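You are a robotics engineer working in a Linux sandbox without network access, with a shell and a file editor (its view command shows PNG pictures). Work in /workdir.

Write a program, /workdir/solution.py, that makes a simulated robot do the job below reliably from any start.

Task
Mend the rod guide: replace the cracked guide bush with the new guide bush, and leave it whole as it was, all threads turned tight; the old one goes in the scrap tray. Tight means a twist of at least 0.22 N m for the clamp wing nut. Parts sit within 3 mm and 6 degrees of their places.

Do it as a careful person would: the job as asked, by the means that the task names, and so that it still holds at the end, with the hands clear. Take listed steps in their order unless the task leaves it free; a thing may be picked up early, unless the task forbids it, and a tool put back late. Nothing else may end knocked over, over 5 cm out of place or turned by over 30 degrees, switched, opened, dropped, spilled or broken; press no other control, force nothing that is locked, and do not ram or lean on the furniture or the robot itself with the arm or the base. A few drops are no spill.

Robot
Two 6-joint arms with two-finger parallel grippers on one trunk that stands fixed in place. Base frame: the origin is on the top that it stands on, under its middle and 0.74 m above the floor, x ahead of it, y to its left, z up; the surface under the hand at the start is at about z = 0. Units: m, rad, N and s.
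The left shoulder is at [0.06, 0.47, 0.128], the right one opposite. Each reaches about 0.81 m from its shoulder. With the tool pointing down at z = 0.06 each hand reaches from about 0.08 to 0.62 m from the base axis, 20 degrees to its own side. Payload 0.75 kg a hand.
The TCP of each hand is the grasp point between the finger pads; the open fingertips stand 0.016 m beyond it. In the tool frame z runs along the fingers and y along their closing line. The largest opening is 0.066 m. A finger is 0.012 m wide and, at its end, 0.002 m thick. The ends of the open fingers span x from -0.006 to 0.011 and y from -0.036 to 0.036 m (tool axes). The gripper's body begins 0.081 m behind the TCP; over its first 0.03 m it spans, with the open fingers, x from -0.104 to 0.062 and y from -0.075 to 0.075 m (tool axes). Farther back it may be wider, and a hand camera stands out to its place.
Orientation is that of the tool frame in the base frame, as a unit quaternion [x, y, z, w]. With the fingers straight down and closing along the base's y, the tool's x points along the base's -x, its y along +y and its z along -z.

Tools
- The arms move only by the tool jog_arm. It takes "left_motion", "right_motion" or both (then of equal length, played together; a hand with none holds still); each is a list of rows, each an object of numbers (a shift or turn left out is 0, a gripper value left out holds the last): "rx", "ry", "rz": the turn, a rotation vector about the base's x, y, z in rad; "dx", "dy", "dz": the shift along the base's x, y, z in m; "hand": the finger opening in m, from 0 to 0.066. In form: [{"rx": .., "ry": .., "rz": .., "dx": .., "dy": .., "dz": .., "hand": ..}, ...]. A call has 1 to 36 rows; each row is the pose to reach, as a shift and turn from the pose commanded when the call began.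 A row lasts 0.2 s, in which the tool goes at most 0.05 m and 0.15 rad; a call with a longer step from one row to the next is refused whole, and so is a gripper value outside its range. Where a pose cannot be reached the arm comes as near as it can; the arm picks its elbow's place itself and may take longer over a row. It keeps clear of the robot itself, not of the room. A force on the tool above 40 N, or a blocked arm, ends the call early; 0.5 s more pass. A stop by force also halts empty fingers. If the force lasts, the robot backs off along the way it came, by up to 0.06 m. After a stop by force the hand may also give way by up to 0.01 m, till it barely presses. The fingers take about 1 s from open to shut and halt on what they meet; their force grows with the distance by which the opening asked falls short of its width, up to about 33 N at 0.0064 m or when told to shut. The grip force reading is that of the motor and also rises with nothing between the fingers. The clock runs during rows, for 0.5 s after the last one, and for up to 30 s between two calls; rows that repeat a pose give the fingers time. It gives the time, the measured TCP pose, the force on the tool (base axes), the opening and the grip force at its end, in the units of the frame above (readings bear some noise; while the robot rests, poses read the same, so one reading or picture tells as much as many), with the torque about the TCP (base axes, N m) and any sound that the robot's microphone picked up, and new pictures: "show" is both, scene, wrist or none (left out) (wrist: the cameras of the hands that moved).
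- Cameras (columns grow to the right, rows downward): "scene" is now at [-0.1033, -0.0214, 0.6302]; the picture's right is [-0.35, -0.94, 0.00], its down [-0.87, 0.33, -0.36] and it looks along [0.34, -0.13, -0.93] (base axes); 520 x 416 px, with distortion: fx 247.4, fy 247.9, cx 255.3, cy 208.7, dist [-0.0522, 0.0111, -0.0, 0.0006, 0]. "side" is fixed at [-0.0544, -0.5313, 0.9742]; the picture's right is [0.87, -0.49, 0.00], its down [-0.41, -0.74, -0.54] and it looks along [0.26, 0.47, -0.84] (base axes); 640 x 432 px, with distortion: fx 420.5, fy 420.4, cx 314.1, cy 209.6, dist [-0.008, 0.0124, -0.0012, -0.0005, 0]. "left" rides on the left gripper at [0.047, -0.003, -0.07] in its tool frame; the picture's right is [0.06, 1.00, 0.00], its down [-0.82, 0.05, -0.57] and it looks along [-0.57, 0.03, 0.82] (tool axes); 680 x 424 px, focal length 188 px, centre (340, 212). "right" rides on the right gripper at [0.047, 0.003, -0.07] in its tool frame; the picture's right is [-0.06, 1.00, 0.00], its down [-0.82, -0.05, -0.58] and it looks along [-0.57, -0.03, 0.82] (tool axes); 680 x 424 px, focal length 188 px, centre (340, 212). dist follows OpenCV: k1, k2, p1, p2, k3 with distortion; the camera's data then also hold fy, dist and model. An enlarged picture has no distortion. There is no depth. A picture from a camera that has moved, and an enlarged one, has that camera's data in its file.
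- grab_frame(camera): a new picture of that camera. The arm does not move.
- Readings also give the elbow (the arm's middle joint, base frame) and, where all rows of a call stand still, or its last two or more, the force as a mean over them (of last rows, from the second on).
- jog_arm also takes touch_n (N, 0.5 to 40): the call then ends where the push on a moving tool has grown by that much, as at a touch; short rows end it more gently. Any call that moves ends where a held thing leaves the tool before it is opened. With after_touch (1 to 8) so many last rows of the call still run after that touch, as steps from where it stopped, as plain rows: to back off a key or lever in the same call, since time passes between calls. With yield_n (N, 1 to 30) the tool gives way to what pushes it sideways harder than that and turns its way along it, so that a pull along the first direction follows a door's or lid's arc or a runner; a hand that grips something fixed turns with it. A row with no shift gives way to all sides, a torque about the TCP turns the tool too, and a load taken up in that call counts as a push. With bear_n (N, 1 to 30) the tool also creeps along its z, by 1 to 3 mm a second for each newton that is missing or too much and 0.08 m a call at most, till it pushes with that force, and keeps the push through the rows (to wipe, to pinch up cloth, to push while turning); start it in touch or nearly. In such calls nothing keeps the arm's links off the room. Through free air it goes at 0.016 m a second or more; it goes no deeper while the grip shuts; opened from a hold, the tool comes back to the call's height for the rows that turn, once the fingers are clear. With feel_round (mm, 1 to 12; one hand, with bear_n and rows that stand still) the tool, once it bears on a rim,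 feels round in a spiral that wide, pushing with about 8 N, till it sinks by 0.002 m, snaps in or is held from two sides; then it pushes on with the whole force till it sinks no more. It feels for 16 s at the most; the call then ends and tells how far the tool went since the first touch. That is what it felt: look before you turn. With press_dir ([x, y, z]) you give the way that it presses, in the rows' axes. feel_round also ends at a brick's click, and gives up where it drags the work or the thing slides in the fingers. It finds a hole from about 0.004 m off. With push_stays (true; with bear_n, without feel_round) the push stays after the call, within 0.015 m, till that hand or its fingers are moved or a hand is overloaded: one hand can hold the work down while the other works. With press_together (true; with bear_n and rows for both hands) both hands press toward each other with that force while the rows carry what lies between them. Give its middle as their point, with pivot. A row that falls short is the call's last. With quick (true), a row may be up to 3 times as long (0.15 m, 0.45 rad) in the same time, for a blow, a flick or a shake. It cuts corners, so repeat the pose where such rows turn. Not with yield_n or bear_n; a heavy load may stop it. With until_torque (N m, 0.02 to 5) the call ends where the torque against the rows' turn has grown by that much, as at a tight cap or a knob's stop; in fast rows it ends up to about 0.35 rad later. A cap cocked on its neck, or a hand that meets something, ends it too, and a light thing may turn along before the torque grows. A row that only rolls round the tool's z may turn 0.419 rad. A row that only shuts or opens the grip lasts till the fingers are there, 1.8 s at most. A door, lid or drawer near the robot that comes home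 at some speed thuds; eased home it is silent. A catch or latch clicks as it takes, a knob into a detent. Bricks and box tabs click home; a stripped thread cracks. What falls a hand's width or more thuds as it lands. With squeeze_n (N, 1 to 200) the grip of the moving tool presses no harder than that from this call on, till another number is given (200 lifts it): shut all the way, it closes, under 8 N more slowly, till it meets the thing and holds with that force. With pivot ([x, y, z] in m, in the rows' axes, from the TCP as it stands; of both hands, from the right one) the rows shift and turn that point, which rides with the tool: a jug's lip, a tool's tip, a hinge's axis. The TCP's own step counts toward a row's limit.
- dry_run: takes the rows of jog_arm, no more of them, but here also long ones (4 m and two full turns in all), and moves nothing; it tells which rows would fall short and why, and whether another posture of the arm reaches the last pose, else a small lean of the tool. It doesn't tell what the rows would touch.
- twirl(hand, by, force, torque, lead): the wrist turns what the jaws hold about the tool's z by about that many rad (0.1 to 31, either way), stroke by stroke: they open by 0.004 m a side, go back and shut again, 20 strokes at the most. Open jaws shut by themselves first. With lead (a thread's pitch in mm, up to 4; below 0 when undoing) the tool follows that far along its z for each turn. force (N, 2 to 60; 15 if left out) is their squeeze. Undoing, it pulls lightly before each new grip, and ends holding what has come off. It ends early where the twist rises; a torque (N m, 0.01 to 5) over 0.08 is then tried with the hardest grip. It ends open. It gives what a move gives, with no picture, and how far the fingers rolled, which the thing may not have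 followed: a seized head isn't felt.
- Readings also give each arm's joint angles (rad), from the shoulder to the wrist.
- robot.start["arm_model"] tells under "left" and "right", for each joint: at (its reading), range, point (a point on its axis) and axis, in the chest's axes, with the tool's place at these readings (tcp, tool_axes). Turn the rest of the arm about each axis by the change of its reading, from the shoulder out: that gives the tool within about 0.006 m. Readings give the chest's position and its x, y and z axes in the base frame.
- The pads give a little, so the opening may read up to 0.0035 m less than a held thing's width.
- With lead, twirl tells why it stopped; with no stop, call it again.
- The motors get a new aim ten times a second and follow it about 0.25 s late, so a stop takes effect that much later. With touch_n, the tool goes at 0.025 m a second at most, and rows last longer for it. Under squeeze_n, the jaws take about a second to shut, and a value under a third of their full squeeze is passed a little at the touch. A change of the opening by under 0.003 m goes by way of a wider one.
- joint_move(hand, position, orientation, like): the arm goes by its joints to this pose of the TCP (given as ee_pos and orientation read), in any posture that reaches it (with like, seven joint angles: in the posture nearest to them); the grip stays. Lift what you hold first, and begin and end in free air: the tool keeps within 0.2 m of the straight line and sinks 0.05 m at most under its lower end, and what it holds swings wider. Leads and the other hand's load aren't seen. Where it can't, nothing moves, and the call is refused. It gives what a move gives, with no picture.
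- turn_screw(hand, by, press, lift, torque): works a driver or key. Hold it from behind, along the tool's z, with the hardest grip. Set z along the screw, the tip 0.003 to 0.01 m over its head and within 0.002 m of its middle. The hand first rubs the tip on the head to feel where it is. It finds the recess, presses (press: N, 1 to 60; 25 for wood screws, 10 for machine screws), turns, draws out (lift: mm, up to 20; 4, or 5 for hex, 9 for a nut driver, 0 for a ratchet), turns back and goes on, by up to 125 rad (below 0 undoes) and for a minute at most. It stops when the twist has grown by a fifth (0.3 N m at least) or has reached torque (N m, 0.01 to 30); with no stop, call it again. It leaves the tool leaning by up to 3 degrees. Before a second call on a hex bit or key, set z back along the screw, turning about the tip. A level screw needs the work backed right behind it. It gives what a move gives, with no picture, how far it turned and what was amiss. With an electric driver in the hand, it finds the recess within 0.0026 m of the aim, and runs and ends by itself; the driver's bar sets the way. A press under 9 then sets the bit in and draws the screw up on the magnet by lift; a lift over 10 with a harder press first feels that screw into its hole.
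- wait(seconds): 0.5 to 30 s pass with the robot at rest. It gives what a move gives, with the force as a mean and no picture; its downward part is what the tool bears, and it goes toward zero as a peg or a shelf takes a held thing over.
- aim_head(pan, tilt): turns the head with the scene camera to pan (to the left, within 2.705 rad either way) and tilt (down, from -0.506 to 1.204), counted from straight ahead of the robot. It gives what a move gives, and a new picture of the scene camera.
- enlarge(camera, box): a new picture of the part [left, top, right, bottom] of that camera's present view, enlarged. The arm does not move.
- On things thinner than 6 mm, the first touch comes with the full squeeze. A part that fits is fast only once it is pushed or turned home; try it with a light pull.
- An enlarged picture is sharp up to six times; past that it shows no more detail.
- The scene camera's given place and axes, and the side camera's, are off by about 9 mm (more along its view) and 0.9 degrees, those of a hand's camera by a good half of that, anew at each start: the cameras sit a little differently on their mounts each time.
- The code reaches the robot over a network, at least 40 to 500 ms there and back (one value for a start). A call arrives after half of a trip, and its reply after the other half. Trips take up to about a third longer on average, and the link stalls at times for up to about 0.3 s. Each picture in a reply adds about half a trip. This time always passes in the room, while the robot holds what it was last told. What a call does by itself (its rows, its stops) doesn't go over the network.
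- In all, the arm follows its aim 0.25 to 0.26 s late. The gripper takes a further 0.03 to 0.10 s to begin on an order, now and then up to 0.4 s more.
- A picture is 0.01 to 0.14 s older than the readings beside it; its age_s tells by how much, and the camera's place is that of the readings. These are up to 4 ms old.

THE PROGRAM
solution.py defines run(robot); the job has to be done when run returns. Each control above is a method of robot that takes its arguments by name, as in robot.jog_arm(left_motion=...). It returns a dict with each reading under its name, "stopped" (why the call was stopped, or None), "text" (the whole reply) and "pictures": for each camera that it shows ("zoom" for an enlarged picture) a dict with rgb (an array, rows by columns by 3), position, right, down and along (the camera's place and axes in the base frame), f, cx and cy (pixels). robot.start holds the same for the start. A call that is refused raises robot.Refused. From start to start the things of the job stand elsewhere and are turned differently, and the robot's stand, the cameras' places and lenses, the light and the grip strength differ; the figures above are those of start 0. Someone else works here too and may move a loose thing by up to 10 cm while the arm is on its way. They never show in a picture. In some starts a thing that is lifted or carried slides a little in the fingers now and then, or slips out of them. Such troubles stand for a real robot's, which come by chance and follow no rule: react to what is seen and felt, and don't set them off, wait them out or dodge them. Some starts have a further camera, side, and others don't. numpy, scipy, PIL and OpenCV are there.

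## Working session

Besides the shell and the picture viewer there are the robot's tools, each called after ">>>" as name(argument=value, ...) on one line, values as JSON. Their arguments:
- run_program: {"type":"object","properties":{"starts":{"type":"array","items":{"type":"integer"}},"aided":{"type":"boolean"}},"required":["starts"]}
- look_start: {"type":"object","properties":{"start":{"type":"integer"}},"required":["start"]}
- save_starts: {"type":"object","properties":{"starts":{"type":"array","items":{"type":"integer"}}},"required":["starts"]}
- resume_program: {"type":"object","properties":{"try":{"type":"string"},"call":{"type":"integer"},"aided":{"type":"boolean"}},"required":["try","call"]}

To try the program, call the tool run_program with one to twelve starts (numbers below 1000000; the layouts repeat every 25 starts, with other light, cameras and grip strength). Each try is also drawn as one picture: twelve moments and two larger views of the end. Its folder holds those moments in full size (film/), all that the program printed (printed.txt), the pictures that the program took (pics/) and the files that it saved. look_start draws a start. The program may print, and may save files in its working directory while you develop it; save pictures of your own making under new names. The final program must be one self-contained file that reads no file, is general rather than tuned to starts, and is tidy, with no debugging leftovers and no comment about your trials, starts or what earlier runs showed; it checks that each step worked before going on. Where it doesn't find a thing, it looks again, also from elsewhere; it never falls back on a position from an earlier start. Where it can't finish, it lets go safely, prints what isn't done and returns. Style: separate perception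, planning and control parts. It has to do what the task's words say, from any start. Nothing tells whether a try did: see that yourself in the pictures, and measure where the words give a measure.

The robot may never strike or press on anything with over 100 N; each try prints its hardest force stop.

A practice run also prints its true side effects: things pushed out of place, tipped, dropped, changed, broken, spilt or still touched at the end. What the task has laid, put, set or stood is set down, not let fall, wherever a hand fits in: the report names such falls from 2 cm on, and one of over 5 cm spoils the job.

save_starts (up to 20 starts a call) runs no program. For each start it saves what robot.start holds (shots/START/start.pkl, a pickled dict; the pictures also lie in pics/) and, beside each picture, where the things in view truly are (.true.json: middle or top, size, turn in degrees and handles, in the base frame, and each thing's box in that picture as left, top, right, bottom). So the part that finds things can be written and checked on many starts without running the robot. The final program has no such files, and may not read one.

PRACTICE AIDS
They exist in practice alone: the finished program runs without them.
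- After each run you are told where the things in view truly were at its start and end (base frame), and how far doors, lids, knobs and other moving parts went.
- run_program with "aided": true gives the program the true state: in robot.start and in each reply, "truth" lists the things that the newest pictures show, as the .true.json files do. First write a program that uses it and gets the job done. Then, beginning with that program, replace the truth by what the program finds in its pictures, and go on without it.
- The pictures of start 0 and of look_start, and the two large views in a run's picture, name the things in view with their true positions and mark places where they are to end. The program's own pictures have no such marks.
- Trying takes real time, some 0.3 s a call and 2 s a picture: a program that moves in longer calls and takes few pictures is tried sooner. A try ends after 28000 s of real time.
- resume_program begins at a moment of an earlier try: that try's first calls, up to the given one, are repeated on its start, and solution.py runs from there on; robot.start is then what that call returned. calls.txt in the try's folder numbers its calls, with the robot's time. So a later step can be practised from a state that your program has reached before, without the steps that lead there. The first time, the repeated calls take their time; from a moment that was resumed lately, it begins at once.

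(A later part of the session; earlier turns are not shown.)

View /workdir/tmp/a.png

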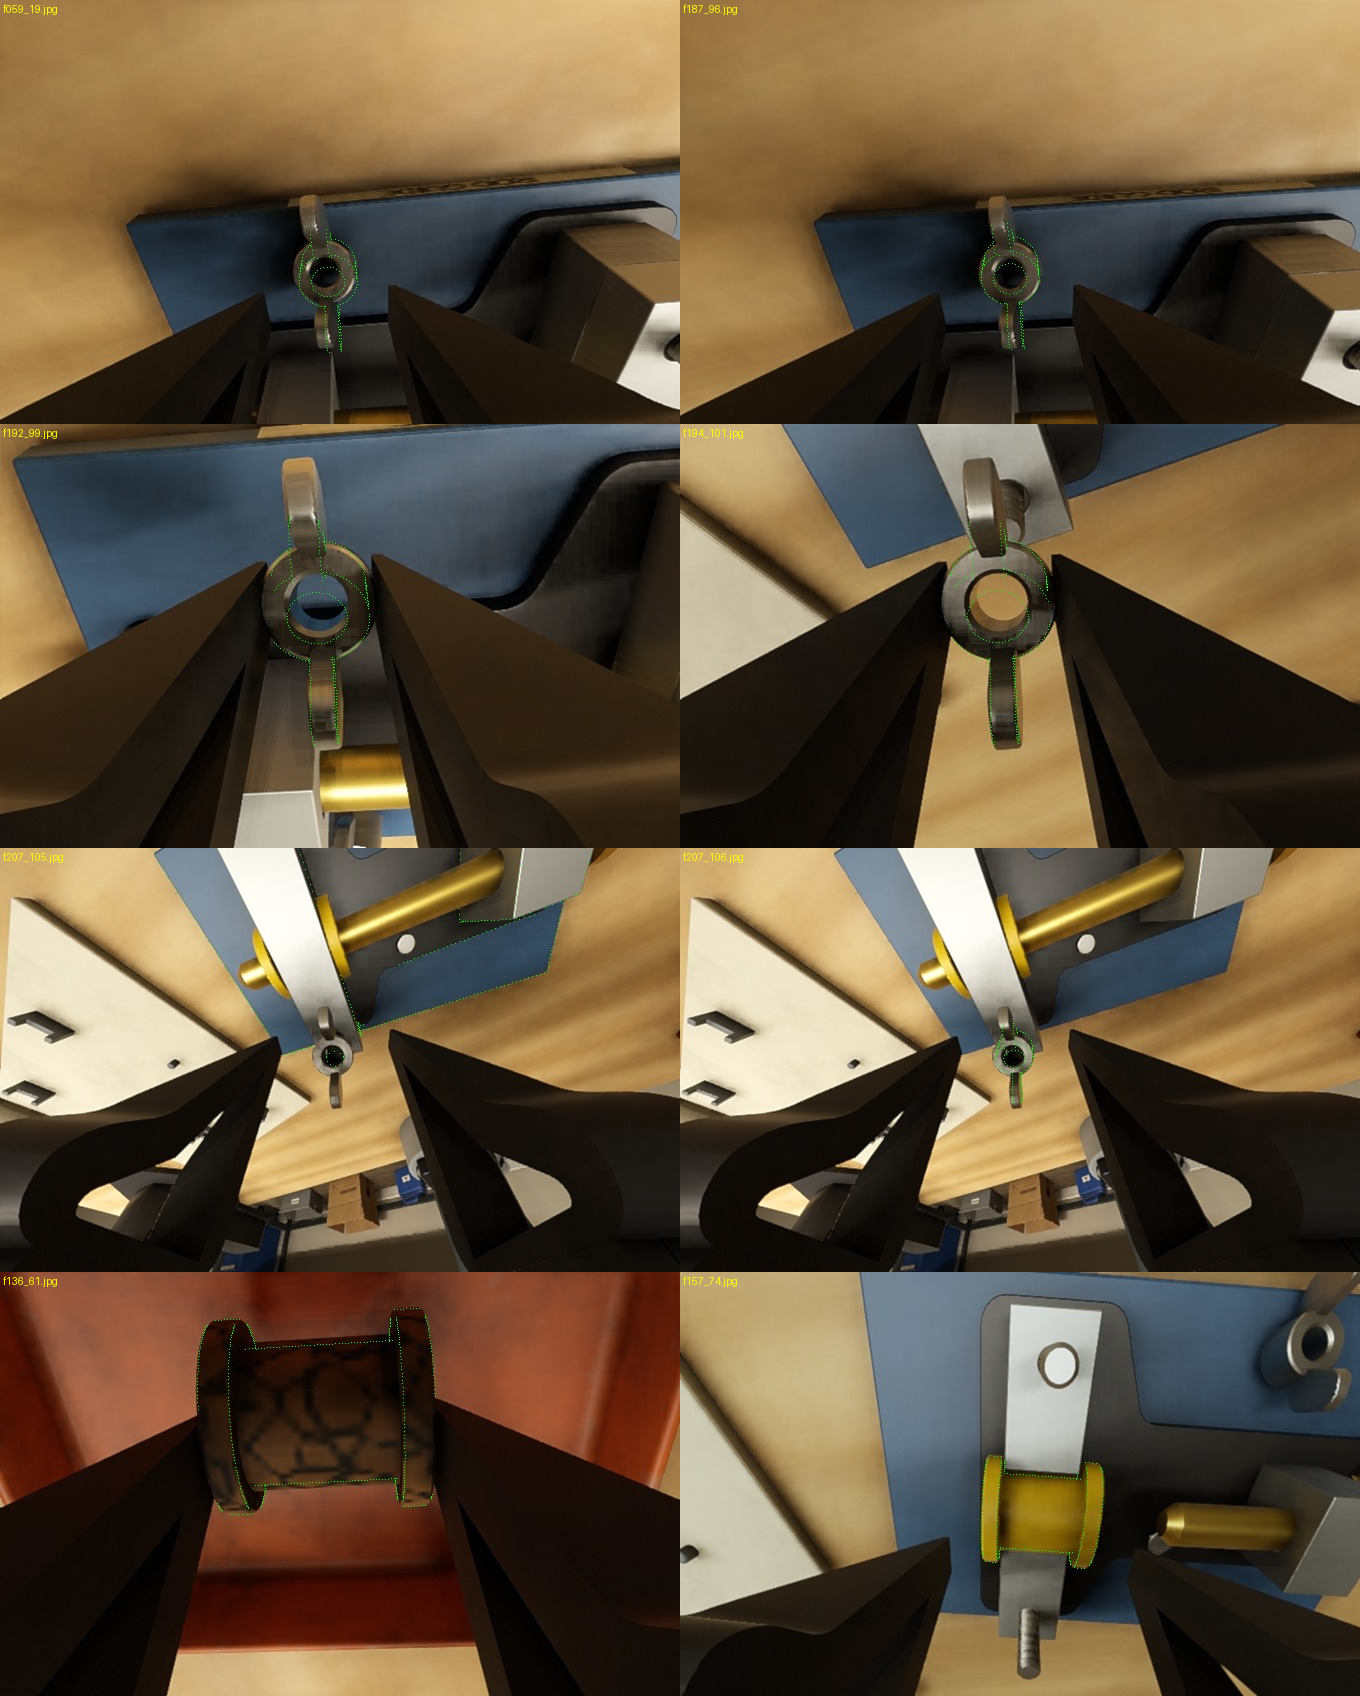

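```bash
cd /workdir && ls && wc -l src/*.py *.py
```

```text
ana.py
ana2.py
ana3.py
ana4.py
ana5.py
build.py
bundle.py
calib_finger.py
calib_model.py
dev1.py
dev_common.py
errmodel.py
fake.py
gauge.py
lib.py
logview.py
mont.py
pics
runs
shots
solution.py
src
start0
tmp
    81 src/a_geom.py
   160 src/b_shapes.py
    96 src/c_models.py
   171 src/d_view.py
    63 src/e_sight.py
    49 src/f_chain.py
    68 src/g_estimate.py
   129 src/h_arm.py
   115 src/i_hand.py
    68 src/j_bench.py
   297 src/k_job.py
    31 ana.py
    26 ana2.py
    26 ana3.py
    20 ana4.py
    36 ana5.py
    10 build.py
    58 bundle.py
    68 calib_finger.py
    49 calib_model.py
    31 dev1.py
    56 dev_common.py
    34 errmodel.py
    39 fake.py
    22 gauge.py
    10 lib.py
     8 logview.py
    14 mont.py
  1387 solution.py
  3222 total
```

```bash
cd /workdir && cat src/a_geom.py src/b_shapes.py src/c_models.py
```

```text
import cv2
import numpy as np
from scipy.spatial.transform import Rotation

MM = 0.001
DEG = np.pi / 180
X, Y, Z = np.eye(3)


# ----------------------------------------------------------------------------
# Geometry: poses are 4 x 4 matrices
# ----------------------------------------------------------------------------

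def pose(position=(0, 0, 0), rotation=None):
    T = np.eye(4)
    T[:3, 3] = position
    if rotation is not None:
        T[:3, :3] = rotation
    return T


def turn(vector):
    return Rotation.from_rotvec(np.asarray(vector, float)).as_matrix()


def turn_vector(rotation):
    return Rotation.from_matrix(rotation[:3, :3]).as_rotvec()


def flat_pose(x, y, z=0.0, yaw=0.0):
    return pose((x, y, z), turn(Z * yaw))


def inv(T):
    R = T[:3, :3].T
    return pose(-R @ T[:3, 3], R)


def apply(T, points):
    return np.asarray(points, float) @ T[:3, :3].T + T[:3, 3]


def nudge(step):
    """Small motion (shift, turn) as a pose."""
    return pose(step[:3], turn(step[3:]))


def difference(A, B):
    """The motion (shift, turn) in the axes of A that leads from A to B."""
    D = inv(A) @ B
    return np.r_[D[:3, 3], turn_vector(D)]


def unit(v):
    v = np.asarray(v, float)
    return v / np.maximum(np.linalg.norm(v, axis=-1, keepdims=True), 1e-12)


def norm(v):
    return float(np.linalg.norm(v))


def wrap(angle, period=2 * np.pi):
    return (angle + period / 2) % period - period / 2


def heading(vector):
    return float(np.arctan2(vector[1], vector[0]))


def pointing_down(yaw):
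    """Tool axes with the fingers straight down and the tool's x at this heading."""
    c, s = np.cos(yaw), np.sin(yaw)
    return np.array([[c, s, 0], [s, -c, 0], [0, 0, -1.0]])


def between(a, b):
    """The least rotation that takes direction a to direction b."""
    axis = np.cross(unit(a), unit(b))
    return turn(unit(axis) * np.arctan2(norm(axis), unit(a) @ unit(b)))


# ----------------------------------------------------------------------------
# Shapes: each gives its edges as seen from an eye, and tells what it hides
# ----------------------------------------------------------------------------

SKIN = 0.35 * MM


def line_points(a, b, step):
    a, b = np.asarray(a, float), np.asarray(b, float)
    n = max(1, int(round(norm(b - a) / step)))
    t = (np.arange(n) + 0.5)[:, None] / n
    return a + t * (b - a), np.tile(unit(b - a), (n, 1))


def ring_points(centre, axis, radius, step):
    u = unit(np.cross(axis, X if abs(axis[0]) < 0.9 else Y))
    v = np.cross(axis, u)
    n = max(10, int(2 * np.pi * radius / step))
    a = (np.arange(n) + 0.5)[:, None] * 2 * np.pi / n
    return centre + radius * (np.cos(a) * u + np.sin(a) * v), np.cos(a) * v - np.sin(a) * u


def joined(pieces):
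    pieces = list(pieces)
    if not pieces:
        return np.zeros((0, 3)), np.zeros((0, 3))
    return np.vstack([p for p, _ in pieces]), np.vstack([t for _, t in pieces])


class Lines:
    """Free edges that hide nothing."""

    def __init__(self, segments):
        self.segments = [(np.asarray(a, float), np.asarray(b, float)) for a, b in segments]

    def edges(self, eye, step):
        return joined(line_points(a, b, step) for a, b in self.segments)

    def hides(self, eye, points):
        return np.zeros(len(points), bool)


class Prism(Lines):
    """A convex outline, drawn out along a vector."""

    def __init__(self, outline, along, ribs=True, drawn=True):
        low = np.asarray(outline, float)
        along = np.asarray(along, float)
        high = low + along
        following = np.roll(low, -1, axis=0)
        segments = list(zip(low, following)) + list(zip(high, following + along))
        super().__init__((segments + (list(zip(low, high)) if ribs else [])) if drawn else [])
        normals = np.vstack([unit(np.cross(following - low, along)), unit(along), unit(along)])
        anchors = np.vstack([low, low[0], high[0]])
        middle = low.mean(0) + along / 2
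        self.normals = normals * np.sign(((anchors - middle) * normals).sum(1))[:, None]
        self.offsets = (self.normals * anchors).sum(1) - SKIN

    def hides(self, eye, points):
        slope = (points - eye) @ self.normals.T
        slope = np.where(np.abs(slope) < 1e-12, 1e-12, slope)
        t = (self.offsets - self.normals @ eye) / slope
        enter = np.where(slope < 0, t, 0).max(1)
        leave = np.where(slope > 0, t, 1).min(1)
        return np.maximum(enter, 0) < np.minimum(leave, 1)


def box(x, y, z, drawn=True):
    corners = [(x[0], y[0], z[0]), (x[1], y[0], z[0]), (x[1], y[1], z[0]), (x[0], y[1], z[0])]
    return Prism(corners, (0, 0, z[1] - z[0]), drawn=drawn)


class Cylinder:
    def __init__(self, a, b, radius, rims=(True, True), sides=True):
        self.a, self.b = np.asarray(a, float), np.asarray(b, float)
        self.radius, self.rims, self.sides = radius, rims, sides
        self.axis, self.length = unit(self.b - self.a), norm(self.b - self.a)

    def edges(self, eye, step):
        pieces = [ring_points(c, self.axis, self.radius, step)
                  for c, shown in zip((self.a, self.b), self.rims) if shown]
        out = eye - self.a - self.axis * ((eye - self.a) @ self.axis)
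        if self.sides and norm(out) > 1.5 * self.radius:
            c = self.radius / norm(out)
            for side in (-1, 1):
                n = c * unit(out) + side * np.sqrt(1 - c * c) * np.cross(self.axis, unit(out))
                pieces.append(line_points(self.a + self.radius * n, self.b + self.radius * n, step))
        return joined(pieces)

    def hides(self, eye, points):
        o, d = eye - self.a, points - eye
        oa, da = o @ self.axis, d @ self.axis
        op, dp = o - oa * self.axis, d - da[:, None] * self.axis
        A, B = (dp * dp).sum(1) + 1e-15, dp @ op
        root = B * B - A * (op @ op - (self.radius - SKIN) ** 2)
        half = np.sqrt(np.maximum(root, 0))
        da = np.where(np.abs(da) < 1e-12, 1e-12, da)
        t0, t1 = (SKIN - oa) / da, (self.length - SKIN - oa) / da
        enter = np.maximum(np.maximum((-B - half) / A, np.minimum(t0, t1)), 0)
        leave = np.minimum(np.minimum((-B + half) / A, np.maximum(t0, t1)), 1)
        return (root > 0) & (enter < leave)


class Ring(Lines):
    """A circular edge that hides nothing."""

    def __init__(self, centre, axis, radius):
        self.centre, self.axis, self.radius = np.asarray(centre, float), axis, radius

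    def edges(self, eye, step):
        return ring_points(self.centre, self.axis, self.radius, step)


class Ball:
    def __init__(self, centre, radius):
        self.centre, self.radius = np.asarray(centre, float), radius

    def edges(self, eye, step):
        c = min(self.radius / norm(eye - self.centre), 0.99)
        axis = unit(eye - self.centre)
        return ring_points(self.centre + axis * c * self.radius, axis, self.radius * np.sqrt(1 - c * c), step)

    def hides(self, eye, points):
        d = points - eye
        t = np.clip(d @ (self.centre - eye) / (d * d).sum(1), 0, 1)
        return np.linalg.norm(eye + t[:, None] * d - self.centre, axis=1) < self.radius - SKIN


class Body:
    """Shapes that move as one."""

    def __init__(self, *shapes):
        self.shapes = shapes

    def edges(self, eye, step):
        return joined(s.edges(eye, step) for s in self.shapes)

    def hides(self, eye, points):
        hidden = np.zeros(len(points), bool)
        for s in self.shapes:
            hidden |= s.hides(eye, points)
        return hidden


class Placed:
    """A body at a pose, itself usable as a shape."""

    def __init__(self, body, T, drawn=True):
        self.body, self.T, self.back, self.drawn = body, T, inv(T), drawn

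    def edges(self, eye, step):
        if not self.drawn:
            return joined([])
        points, tangents = self.body.edges(apply(self.back, eye), step)
        return apply(self.T, points), tangents @ self.T[:3, :3].T

    def hides(self, eye, points):
        return self.body.hides(apply(self.back, eye), apply(self.back, points))



# ----------------------------------------------------------------------------
# Models. The guide's frame: origin under the plate's middle, x along the rod to its knob
# ----------------------------------------------------------------------------

def mm(*values):
    return np.array(values, float) * MM


PLATE_TOP = 12 * MM
ROD_HEIGHT = 42 * MM
CLAMP_TOP = 59 * MM
STUD_TOP = 77.5 * MM
SADDLE = mm(-40, 0, 42)
STUDS = (mm(-40, -42, 0), mm(-40, 42, 0))
HUB_RADIUS = 8.7 * MM
HUB_HEIGHT = 12 * MM
BUSH_LENGTH = 35 * MM
BUSH_RADIUS = 17 * MM
KNOB = mm(103, 0, 0)
KNOB_RADIUS = 11 * MM


def base_model():
    rim = [((6, 26), (82, 26)), ((-54, 58), (-24, 58))]
    shapes = [
        box(mm(-100, 100), mm(-65, 65), mm(0, 12)),
        Lines([(mm(a[0], s * a[1], 18), mm(b[0], s * b[1], 18)) for a, b in rim for s in (-1, 1)]),
        Lines([(mm(92.3, -15, 18), mm(92.3, 15, 18)), (mm(-63, -45, 18), mm(-63, 45, 18))]),
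        box(mm(42.6, 64.3), mm(-16, 16), mm(18, 57.7)),
        box(mm(-52, -28), mm(-54, 54), mm(18, 28), drawn=False),
    ]
    for s in (-1, 1):
        corners = [mm(-52, s * 14, 42), mm(-52, s * 54, 42), mm(-28, s * 54, 42), mm(-28, s * 14, 42)]
        shapes += [
            box(mm(-52, -28), np.sort(mm(s * 14, s * 54)), mm(18, 42), drawn=False),
            Lines(list(zip(corners, corners[1:])) + [(c, c - mm(0, 0, 24)) for c in corners[1:3]]),
            Cylinder(mm(-40, s * 42, 42), mm(-40, s * 42, STUD_TOP / MM), 4 * MM, rims=(False, True)),
        ]
    return Body(*shapes)


def nut_model():
    """Origin in the middle of the underside, wings along x."""
    wing = [(8, 3), (13, 6), (20, 16), (20, 21), (17, 24), (13, 24), (8, 13)]
    wings = [Prism([mm(s * x, -2, z) for x, z in wing], mm(0, 4, 0), ribs=False) for s in (-1, 1)]
    hub = Cylinder(np.zeros(3), Z * HUB_HEIGHT, HUB_RADIUS)
    return Body(hub, Ring(Z * HUB_HEIGHT, Z, 5 * MM), *wings)


def clamp_model():
    """Origin in the middle of the underside, long side along y."""
    holes = [Ring(mm(0, s * 42, 17), Z, 5 * MM) for s in (-1, 1)]
    return Body(box(mm(-12, 12), mm(-54, 54), mm(0, 17)), *holes)


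def bush_model():
    """Origin in the middle, bore along x."""
    flanges = [Cylinder(mm(s * 12.9, 0, 0), X * s * BUSH_LENGTH / 2, BUSH_RADIUS) for s in (-1, 1)]
    return Body(Cylinder(mm(-12.9, 0, 0), mm(12.9, 0, 0), 12 * MM, rims=(False, False)), *flanges)


def rod_model():
    """Origin on the rod's axis, over the plate's middle when the rod is at its place."""
    return Body(
        Cylinder(mm(-77, 0, 0), mm(72.5, 0, 0), 7 * MM, rims=(False, False)),
        Cylinder(mm(72.5, 0, 0), mm(77.7, 0, 0), 11 * MM),
        Cylinder(mm(77.7, 0, 0), mm(94, 0, 0), 5 * MM, rims=(False, False)),
        Ball(KNOB, KNOB_RADIUS))


BASE, NUT, CLAMP, BUSH, ROD = base_model(), nut_model(), clamp_model(), bush_model(), rod_model()

FINGER_END = 16 * MM
FULL_OPENING = 66 * MM


def finger_edges(opening):
    """The straight edges of both fingers that the hand's camera sees, in the tool's frame."""
    segments = []
    for s in (-1, 1):
        corners = mm((-1.05, -0.1, 16), (8.75, 0, 16.1), (-21.3, 5.65, -40), (8.75, 1.6, 16.1), (14.8, 15.1, -14))
        near, far, root, back, ridge = (corners + Y * opening / 2) * (1, s, 1)
        for a, b, first, last in ((near, far, 0.12, 0.88), (near, root, 0.03, 0.9), (back, ridge, 0.05, 0.9)):
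            segments.append((a + first * (b - a), a + last * (b - a)))
    return Body(Lines(segments))


def finger_hulls(opening):
    """Points whose convex hulls cover the fingers."""
    tip = mm((-1.4, 0, 16), (8.4, 0, 16), (8.4, 1.6, 16), (14.3, 15.1, -14), (14.3, 3, -14),
             (-27, 7, -54), (-27, 34, -54), (20, 34, -54), (20, 7, -54))
    root = mm((14.3, 15.1, -14), (14.3, 3, -14), (19, 34, -22), (23, 48, -38), (24, 52, -58), (24, 7, -58),
              (-27, 7, -58), (-27, 52, -58))
    return [(part + Y * opening / 2) * (1, s, 1) for part in (tip, root) for s in (-1, 1)]
```

```bash
cd /workdir && cat src/d_view.py src/e_sight.py
```

```text
# ----------------------------------------------------------------------------
# Perception: pictures, and fitting a body's edges to them
# ----------------------------------------------------------------------------

class View:
    """One picture, free of distortion, with its camera's pose as the robot reads it."""

    def __init__(self, picture):
        rgb = np.ascontiguousarray(picture["rgb"])
        self.f, self.centre = float(picture["f"]), np.array([picture["cx"], picture["cy"]]) - 0.5
        if picture.get("dist") is not None:
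            cx, cy = self.centre
            given = np.array([[self.f, 0, cx], [0, picture.get("fy", self.f), cy], [0, 0, 1]])
            wanted = np.array([[self.f, 0, cx], [0, self.f, cy], [0, 0, 1]])
            rgb = cv2.undistort(rgb, given, np.asarray(picture["dist"], float), None, wanted)
        axes = np.column_stack([picture["right"], picture["down"], picture["along"]])
        self.read = pose(picture["position"], Rotation.from_matrix(axes).as_matrix())
        self.rgb = rgb
        self.size = np.array(rgb.shape[1::-1])
        self.smooth = cv2.GaussianBlur(rgb.astype(np.float32), (0, 0), 0.6)
        self.blocked = np.zeros(rgb.shape[:2], np.uint8)
        self._slopes = {}

    def project(self, points):
        points = np.asarray(points, float)
        return points[..., :2] / np.maximum(points[..., 2:], 1e-4) * self.f + self.centre

    def rays(self, pixels):
        flat = (np.asarray(pixels, float) - self.centre) / self.f
        return np.concatenate([flat, np.ones(flat.shape[:-1] + (1,))], axis=-1)

    def on_level(self, camera, pixels, height):
        """Where the rays of these pixels meet a level plane, with the camera at that pose."""
        rays = self.rays(pixels) @ camera[:3, :3].T
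        return camera[:3, 3] + rays * ((height - camera[2, 3]) / np.minimum(rays[..., 2:], -1e-6))

    def sample(self, image, pixels):
        pixels = np.asarray(pixels, np.float32)
        return cv2.remap(image, pixels[..., 0], pixels[..., 1], cv2.INTER_LINEAR,
                         borderMode=cv2.BORDER_REPLICATE)

    def free(self, pixels, margin=3):
        inside = ((pixels >= margin) & (pixels < self.size - 1 - margin)).all(-1)
        at = np.clip(np.round(pixels), 0, self.size - 1).astype(int)
        return inside & (self.blocked[at[..., 1], at[..., 0]] == 0)

    def edge_maps(self, blur):
        """For eight directions of the edge's normal, how near each pixel is to such an edge."""
        if blur not in self._slopes:
            image = cv2.GaussianBlur(self.smooth, (0, 0), 0.8)
            gx, gy = cv2.Sobel(image, -1, 1, 0) / 8, cv2.Sobel(image, -1, 0, 1) / 8
            xx, yy, xy = (gx * gx).sum(2), (gy * gy).sum(2), (gx * gy).sum(2)
            direction = 0.5 * np.arctan2(2 * xy, xx - yy)
            strength = np.sqrt(xx + yy) / (6 + 0.06 * image.mean(2))
            strength = np.clip(2 * strength - 0.5, 0, 1) * (self.blocked == 0)
            disc = cv2.getStructuringElement(cv2.MORPH_ELLIPSE, (2 * (blur // 2) + 1,) * 2)
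            maps = []
            for k in range(8):
                near = np.exp(-(wrap(direction - k * np.pi / 8, np.pi) / 0.33) ** 2)
                spread = cv2.dilate((strength * near).astype(np.float32), disc)
                maps.append(cv2.GaussianBlur(spread, (0, 0), 0.4 * blur + 0.3))
            self._slopes[blur] = np.array(maps)
        return self._slopes[blur]


class Outline:
    """The edge points of a body that a view shows, with the body at pose T in the camera's axes."""

    def __init__(self, view, body, T, others=(), spacing=4.0):
        eye = inv(T)[:3, 3]
        step = max(spacing * norm(eye) / view.f, 0.5 * MM)
        points, tangents = body.edges(eye, step)
        keep = (apply(T, points)[:, 2] > 0.015) & view.free(view.project(apply(T, points)))
        points, tangents = points[keep], tangents[keep]
        keep = np.abs((unit(points - eye) * tangents).sum(1)) < 0.93
        for shape in (body, *others):
            keep &= ~shape.hides(eye, points)
        self.view, self.points, self.tangents = view, points[keep], tangents[keep]

    def keep(self, chosen):
        self.points, self.tangents = self.points[chosen], self.tangents[chosen]

    def at(self, T):
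        """Pixels of the points and the edges' normals there."""
        pixels = self.view.project(apply(T, self.points))
        along = unit(self.view.project(apply(T, self.points + 1e-4 * self.tangents)) - pixels)
        return pixels, np.column_stack([-along[:, 1], along[:, 0]])

    def score(self, T, blur):
        """Mean edge evidence under the outline, 0 to 1."""
        if len(self.points) == 0:
            return 0.0
        pixels, normals = self.at(T)
        bins = np.round(np.arctan2(normals[:, 1], normals[:, 0]) * 8 / np.pi).astype(int) % 8
        at = np.clip(np.round(pixels), 0, self.view.size - 1).astype(int)
        return float(self.view.edge_maps(blur)[bins, at[:, 1], at[:, 0]].mean())

    def best_shift(self, T, reach, stride, blur):
        """The shift in pixels under which the outline finds most evidence, and that evidence."""
        pixels, normals = self.at(T)
        bins = np.round(np.arctan2(normals[:, 1], normals[:, 0]) * 8 / np.pi).astype(int) % 8
        steps = np.arange(-(reach // stride), reach // stride + 1) * stride
        at = np.round(pixels).astype(int)
        columns = np.clip(at[:, 0, None, None] + steps[None, None, :], 0, self.view.size[0] - 1)
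        rows = np.clip(at[:, 1, None, None] + steps[None, :, None], 0, self.view.size[1] - 1)
        evidence = self.view.edge_maps(blur)[bins[:, None, None], rows, columns].mean(0)
        row, column = np.unravel_index(evidence.argmax(), evidence.shape)
        return np.array([steps[column], steps[row]], float), float(evidence.max())

    def search(self, T, reach):
        """Looks along each normal for an edge: its pixel, the normal and a weight (0 if none)."""
        view = self.view
        pixels, normals = self.at(T)
        offsets = np.arange(-reach - 1.5, reach + 1.6, 0.5)
        line = pixels[:, None] + offsets[None, :, None] * normals[:, None]
        along = np.column_stack([normals[:, 1], -normals[:, 0]])[:, None]
        profile = sum(view.sample(view.smooth, line + k * along) for k in (-1.5, 0, 1.5)) / 3
        slope = np.linalg.norm(profile[:, 2:] - profile[:, :-2], axis=2)
        left, middle, right = slope[:, :-2], slope[:, 1:-1], slope[:, 2:]
        strength = middle / (5 + 0.05 * profile[:, 2:-2].mean(2))
        peak = (middle > left) & (middle >= right) & (strength > 0.45) & view.free(line[:, 2:-2], 1)
        offsets = offsets[2:-2]
        merit = peak * np.minimum(strength, 2.5) * np.exp(-0.5 * (offsets / (0.7 * reach)) ** 2)
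        rows, best = np.arange(len(pixels)), merit.argmax(1)
        a, b, c = left[rows, best], middle[rows, best], right[rows, best]
        found = offsets[best] + 0.25 * (a - c) / np.minimum(a - 2 * b + c, -1e-6) * peak[rows, best]
        weight = peak[rows, best] * np.minimum(strength[rows, best] / 1.5, 1)
        return pixels + found[:, None] * normals, normals, weight

    def misfit(self, T, targets, normals):
        """Distances from the found edges in pixels, and their change with a small motion of the body."""
        q = apply(T, self.points)
        residual = ((self.view.project(q) - targets) * normals).sum(1)
        gradient = np.column_stack([normals, -(normals * q[:, :2]).sum(1) / q[:, 2]]) * self.view.f / q[:, 2:]
        gradient = gradient @ T[:3, :3]
        return residual, np.hstack([gradient, np.cross(self.points, gradient)])


class Fit:
    """Result of fitting: pose in the camera's axes, share of edges met, and the pose's spread."""

    def __init__(self, T, share=0.0, count=0, information=None):
        self.T, self.share, self.count = T, share, count
        self.information = np.zeros((6, 6)) if information is None else information


def refine(view, body, T, spread, others=(), reaches=(6, 4, 2.5, 2), prior=None, spacing=4.0):
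    """Fits the body's pose to the picture's edges.

    spread: how far each of the six motions, in the body's axes, may lie from the prior pose.
    others: shapes in the body's axes that may hide it.
    """
    prior = T if prior is None else prior
    stiffness = np.diag(1 / np.asarray(spread, float) ** 2) if np.ndim(spread) == 1 else spread
    anchor = T
    for reach in reaches:
        moved = inv(T) @ anchor
        outline = Outline(view, body, T, [Placed(o, moved) for o in others], spacing)
        if len(outline.points) < 8:
            return Fit(T)
        targets, normals, weight = outline.search(T, reach)
        for scale in (0.6 * reach, 0.4 * reach, 0.25 * reach):
            residual, jacobian = outline.misfit(T, targets, normals)
            w = weight / (1 + (residual / scale) ** 2) ** 2 / max(1.0, 0.5 * reach) ** 2
            information = jacobian.T @ (w[:, None] * jacobian)
            pull = jacobian.T @ (w * residual) + stiffness @ difference(prior, T)
            T = T @ nudge(-np.linalg.solve(information + stiffness, pull))
    met = (weight > 0) & (np.abs(outline.misfit(T, targets, normals)[0]) < 1.0)
    return Fit(T, float(met.mean()), int(met.sum()), information)



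def nominal_mount(side):
    """The hand camera's pose in the tool's frame, as drawn."""
    s = 1 if side == "right" else -1
    axes = np.array([(-0.0596 * s, 0.9982, 0), (-0.8167, -0.0487 * s, -0.5749), (-0.5739, -0.0344 * s, 0.8182)])
    return pose(mm(47.2, 2.8 * s, -69.8), Rotation.from_matrix(axes.T).as_matrix())


def find_mount(side, shots):
    """The hand camera's true pose in the tool's frame, from (view, opening) pairs; None if unsure."""
    drawn = inv(nominal_mount(side))
    view, opening = shots[0]
    candidates = []
    for depth in np.arange(-0.04, 0.041, 0.002):
        T = pose(Z * depth) @ drawn
        outline = Outline(view, finger_edges(opening), T, spacing=5)
        outline.keep(outline.points[:, 2] > -5 * MM)
        if len(outline.points) > 8:
            shift, evidence = outline.best_shift(T, 45, 2, 3)
            candidates.append((evidence, pose(np.r_[shift * (0.09 + depth) / view.f, 0]) @ T))
    T = max(candidates, key=lambda c: c[0])[1]
    stiffness = np.diag(1 / np.r_[[0.03] * 3, [0.7 * DEG] * 3] ** 2)
    for reach in (10, 7, 5, 3, 2, 2):
        outlines = [Outline(v, finger_edges(w), T, spacing=5) for v, w in shots]
        found = [o.search(T, reach) for o in outlines]
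        for scale in (0.6 * reach, 0.3 * reach):
            information, pull, met = stiffness.copy(), stiffness @ difference(drawn, T), []
            for outline, (targets, normals, weight) in zip(outlines, found):
                residual, jacobian = outline.misfit(T, targets, normals)
                w = weight / (1 + (residual / scale) ** 2) ** 2
                information += jacobian.T @ (w[:, None] * jacobian)
                pull += jacobian.T @ (w * residual)
                met += list((weight > 0) & (np.abs(residual) < 1.2))
            T = T @ nudge(-np.linalg.solve(information, pull))
    return inv(T) if np.mean(met) > 0.7 else None


def block_fingers(view, mount, opening):
    for hull in finger_hulls(opening):
        points = apply(inv(mount), hull)
        points[:, 2] = np.maximum(points[:, 2], 4 * MM)
        cv2.fillConvexPoly(view.blocked, cv2.convexHull(view.project(points).astype(np.int32)), 1)
    view.blocked = cv2.dilate(view.blocked, np.ones((7, 7), np.uint8))


def search_widely(view, body, T, reach, depths=(0.0,), rolls=(0.0,), others=(), spread=None):
    """Fits a body whose picture may lie far off: tries shifts, rolls and distances, then refines the best."""
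    candidates = []
    for depth in depths:
        for roll in rolls:
            middle = T[:3, 3]
            trial = pose(middle * (1 + depth), turn(unit(middle) * roll) @ T[:3, :3])
            outline = Outline(view, body, trial, others, spacing=6)
            if len(outline.points) > 12:
                shift, evidence = outline.best_shift(trial, reach, 2 + reach // 30, 5)
                centre = outline.at(trial)[0].mean(0)
                swing = between(view.rays(centre), view.rays(centre + shift))
                candidates.append((evidence, pose(rotation=swing) @ trial))
    candidates.sort(key=lambda c: -c[0])
    spread = np.r_[[0.01] * 3, [0.06] * 3] if spread is None else spread
    fits = [refine(view, body, trial, spread, others, (12, 9, 6, 4, 3, 2), spacing=6) for _, trial in candidates[:5]]
    return max(fits, key=lambda f: f.share, default=Fit(T))
```

```bash
cd /workdir && cat src/f_chain.py src/g_estimate.py src/h_arm.py
```

```text
# ----------------------------------------------------------------------------
# Planning: an arm's kinematics
# ----------------------------------------------------------------------------

class Chain:
    """The six turning joints of one arm, from the robot's own model."""

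    def __init__(self, start, side):
        model = start["arm_model"][side]
        chest = pose(start["chest position"], np.array(start["chest axes"], float).T)
        self.used = [i for i, axis in enumerate(model["axis"]) if norm(axis) > 0.5]
        self.axes = unit(np.array(model["axis"])[self.used]) @ chest[:3, :3].T
        self.points = apply(chest, np.array(model["point"])[self.used])
        self.at = np.array(model["at"])[self.used]
        self.low, self.high = np.array(model["range"])[self.used].T
        axes = Rotation.from_matrix(np.array(model["tool_axes"]).T).as_matrix()
        self.tool = chest @ pose(model["tcp"], axes)
        self.shoulder = self.points[1]

    def links(self, q):
        """Tool pose, and the axis and a point of each joint."""
        T, axes, points = np.eye(4), [], []
        for axis, point, R in zip(self.axes, self.points, turn(self.axes * (q - self.at)[:, None])):
            axes.append(T[:3, :3] @ axis)
            points.append(apply(T, point))
            T = T @ pose(point - R @ point, R)
        return T @ self.tool, np.array(axes), np.array(points)

    def forward(self, q):
        """Tool pose, and its shift and turn in the base's axes per unit of each joint."""
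        T, axes, points = self.links(q)
        return T, np.vstack([np.cross(axes, T[:3, 3] - points).T, axes.T])

    def tool_pose(self, q):
        return self.links(q)[0]

    def solve(self, T, q):
        """Joints near q that give pose T, or None."""
        q = np.array(q, float)
        for _ in range(40):
            now, J = self.forward(q)
            error = np.r_[T[:3, 3] - now[:3, 3], turn_vector(T[:3, :3] @ now[:3, :3].T)]
            if norm(error) < 1e-6:
                return q
            step = np.linalg.solve(J.T @ J + 1e-7 * np.eye(6), J.T @ error)
            q += step * min(1.0, 0.3 / np.abs(step).max())
        return None



class Bearings:
    """Where the tool truly is, given the joints' readings: a Kalman filter fed by sightings of the guide.

    Its state: an offset for each joint, a shift of the arm's foot, a small rest (shift, turn) that holds
    only near the posture of the latest sighting, and the guide's slide on the table since that sighting.
    """

    REST = np.r_[[0.5 * MM] * 3, [0.15 * DEG] * 3]
    CREEP = np.r_[0.4 * MM, 0.4 * MM, 0.2 * DEG]
    SHOVE = np.r_[0.02, 0.02, 10 * DEG]

    def __init__(self, chain):
        self.chain = chain
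        self.state = np.zeros(18)
        spread = np.r_[3 * DEG, [1.8 * DEG] * 5, 0.012, 0.012, 0.004, self.REST, np.zeros(3)]
        self.covariance = np.diag(spread ** 2)
        self.seen_at = None

    def _fading(self, q):
        return 0.0 if self.seen_at is None else float(np.exp(-2 * norm((q - self.seen_at)[:5])))

    def true_pose(self, q):
        rest = self.state[9:15] * self._fading(q)
        T = self.chain.tool_pose(q + self.state[:6])
        return pose(T[:3, 3] + self.state[6:9] + rest[:3], turn(rest[3:]) @ T[:3, :3])

    def joints_for(self, T, near):
        """The readings at which the tool is truly at T, or None."""
        q = np.array(near, float)
        for _ in range(2):
            rest = self.state[9:15] * self._fading(q)
            goal = pose(T[:3, 3] - self.state[6:9] - rest[:3], turn(-rest[3:]) @ T[:3, :3])
            q = self.chain.solve(goal, q + self.state[:6])
            if q is None:
                return None
            q = q - self.state[:6]
        return q

    def _slope(self, q, guide):
        """The guide's seeming motion, in its own axes, per unit of state."""
        motion = np.hstack([self.chain.forward(q + self.state[:6])[1], np.eye(6)[:, :3], np.eye(6)])
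        shift = motion[:3] + np.cross(motion[3:].T, guide[:3, 3] - self.true_pose(q)[:3, 3]).T
        back = -guide[:3, :3].T
        return np.hstack([np.vstack([back @ shift, back @ motion[3:]]), np.eye(6)[:, [0, 1, 5]]])

    def learn(self, q, guide, seen, information):
        """Takes in the guide's pose as seen from the tool. Returns the guide's pose on the table."""
        noise = np.linalg.inv(information / 6 + np.diag(1 / np.r_[[0.01] * 3, [0.05] * 3] ** 2))
        noise += np.diag(np.r_[[0.1 * MM] * 3, [0.05 * DEG] * 3] ** 2)
        fading = self._fading(q)
        scale = np.r_[np.ones(9), [fading] * 6, np.ones(3)]
        covariance = self.covariance * np.outer(scale, scale)
        covariance += np.diag(np.r_[np.zeros(9), self.REST ** 2 * max(1 - fading ** 2, 0.2), self.CREEP ** 2])
        prior = self.state = self.state * scale
        self.seen_at = q
        for attempt in range(3):
            H = self._slope(q, guide)
            moved = guide @ flat_pose(*self.state[15:17], 0, self.state[17])
            surprise = difference(inv(self.true_pose(q)) @ moved, seen) + H @ (self.state - prior)
            if attempt == 0 and surprise @ np.linalg.solve(H @ covariance @ H.T + noise, surprise) > 20:
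                covariance[15:, 15:] += np.diag(self.SHOVE ** 2)
            gain = covariance @ H.T @ np.linalg.inv(H @ covariance @ H.T + noise)
            self.state = prior + gain @ surprise
        self.covariance = covariance - gain @ H @ covariance
        slide, self.state[15:] = self.state[15:].copy(), 0
        return guide @ flat_pose(*slide[:2], 0, slide[2])


# ----------------------------------------------------------------------------
# Control: the link to the robot, and moving a soft arm exactly
# ----------------------------------------------------------------------------

class Trouble(Exception):
    """A step could not be done."""


class Link:
    """Calls the robot and keeps its latest readings."""

    def __init__(self, robot):
        self.robot, self.readings = robot, dict(robot.start)

    def call(self, name, **arguments):
        reply = getattr(self.robot, name)(**arguments)
        self.readings.update(reply)
        return reply


class Arm:
    """One arm in terms of its motors' readings.

    Friction makes each joint trail its aim by some play, and weight makes it sag. Both are added to the
    rows, so that the joints come to rest where they are wanted. The robot does not tell its aim; a Kalman
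    filter keeps track of it, along with the play and what the sag's formula misses.
    """

    PLAY = np.array([4.8, 11.5, 6.7, 1.5, 0.8, 5.7]) * 1e-3
    BIAS = np.array([0.5, 3.0, 2.0, 0.4, 0.6, 0.5]) * 1e-3
    MOST_ROWS = 36

    def __init__(self, link, side):
        self.link, self.side = link, side
        self.chain = Chain(link.robot.start, side)
        self.play, self.bias = self.PLAY.copy(), np.zeros(6)
        self.covariance = np.diag(np.r_[np.zeros(6), self.BIAS, 0.25 * self.PLAY] ** 2)
        self._lose_aim()

    def reading(self, name):
        return self.link.readings[f"{self.side}_{name}"]

    @property
    def joints(self):
        direct = np.array(self.reading("joint angles"))[self.chain.used]
        tool = pose(self.reading("ee_pos"), Rotation.from_quat(self.reading("orientation")).as_matrix())
        derived = self.chain.solve(tool, direct)
        return direct if derived is None or np.abs(derived - direct).max() > 0.02 else (direct + derived) / 2

    def sag(self, q):
        points = self.chain.links(q)[2]
        outward = unit((points[4] - self.chain.shoulder) * (1, 1, 0))
        elbow, wrist = (points[[2, 4]] - self.chain.shoulder) @ outward
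        return self.bias + (0, -0.0555 * elbow - 0.0325 * wrist, -0.0248 * (wrist - elbow), 0, 0, 0)

    def _aim_jacobian(self):
        """An error of the aim stays fixed in the base's axes for the shift, and in the tool's for the turn."""
        T, J = self.chain.forward(self.aim)
        return np.vstack([J[:3], T[:3, :3].T @ J[3:]])

    def _lose_aim(self):
        q = self.joints
        self.aim = q + self.sag(q)
        J = self._aim_jacobian()
        self.covariance[:6], self.covariance[:, :6] = 0, 0
        self.covariance[:6, :6] = J @ np.diag((self.PLAY + 4e-3) ** 2) @ J.T

    def _learn(self, senses, travel):
        q = self.joints
        driven = (senses != 0) | (self.PLAY < 2e-3)
        self.covariance[6:12, 6:12] += np.diag(self.BIAS ** 2) * min(travel + 0.02, 1)
        to_joints = np.linalg.pinv(self._aim_jacobian(), 1e-3)
        H = np.hstack([to_joints, -np.eye(6), -np.diag(senses)])[driven]
        surprise = (q - self.aim + self.sag(q))[driven]
        spread = H @ self.covariance @ H.T + np.diag((1e-3 + self.PLAY * (senses == 0))[driven] ** 2)
        if surprise @ np.linalg.solve(spread, surprise) > 100:
            return
        gain = self.covariance @ H.T @ np.linalg.inv(spread)
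        change = gain @ surprise
        self.aim = self.aim + to_joints @ change[:6]
        self.bias, self.play = self.bias + change[6:12], self.play + change[12:]
        self.covariance -= gain @ H @ self.covariance
        note('   arm', senses.astype(int), np.round(surprise * 1e3, 1), np.round(self.bias * 1e3, 1), np.round(self.play * 1e3, 1))

    def follow(self, path, opening=None, hold=2, free=True, show="none", **options):
        """Plays joint positions, one a row. A joint that the path leaves where it is keeps its aim.

        The play is taken out again at the end, or the joints would creep on.
        free: the hand touches nothing, so the way the joints follow can be learned from.
        """
        before = self.joints
        aims, aim, mark = [], self.aim, before
        senses, run = np.zeros(6), np.zeros(6)
        for q in path:
            moving = np.abs(q - mark) > 5e-4
            sense = np.where(moving, np.sign(q - mark), senses)
            run = np.where(sense == senses, run, 0) + np.abs(q - mark) * moving
            senses, mark = sense, np.where(moving, q, mark)
            aim = np.where(senses != 0, q + self.sag(q) + senses * self.play, aim)
            aims.append(aim)
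        aims += [aim] * hold + [aim - senses * self.play]
        for first in range(0, len(aims), self.MOST_ROWS):
            last = first + self.MOST_ROWS >= len(aims)
            reply = self.send(aims[first:first + self.MOST_ROWS], opening, show=show if last else "none", **options)
            if reply["stopped"]:
                return reply
        if free:
            self._learn(senses * (run > 4e-3), norm((path[-1] - before)[:5]))
        return reply

    def send(self, aims, opening=None, **options):
        """Plays aims for the joints as they are."""
        origin, rows = self.chain.tool_pose(self.aim), []
        for aim in aims:
            T = self.chain.tool_pose(aim)
            step = np.r_[T[:3, 3] - origin[:3, 3], turn_vector(T[:3, :3] @ origin[:3, :3].T)]
            rows.append(dict(zip(("dx", "dy", "dz", "rx", "ry", "rz"), map(float, step))))
            if opening is not None:
                rows[-1]["hand"] = float(opening)
        reply = self.link.call("jog_arm", **{f"{self.side}_motion": rows}, **options)
        self.aim = aims[-1]
        short = "out of reach" in reply["text"]
        if short or reply["stopped"]:
            self._lose_aim()
        if short:
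            raise Trouble(f"the {self.side} arm fell short of a pose")
        return reply
```

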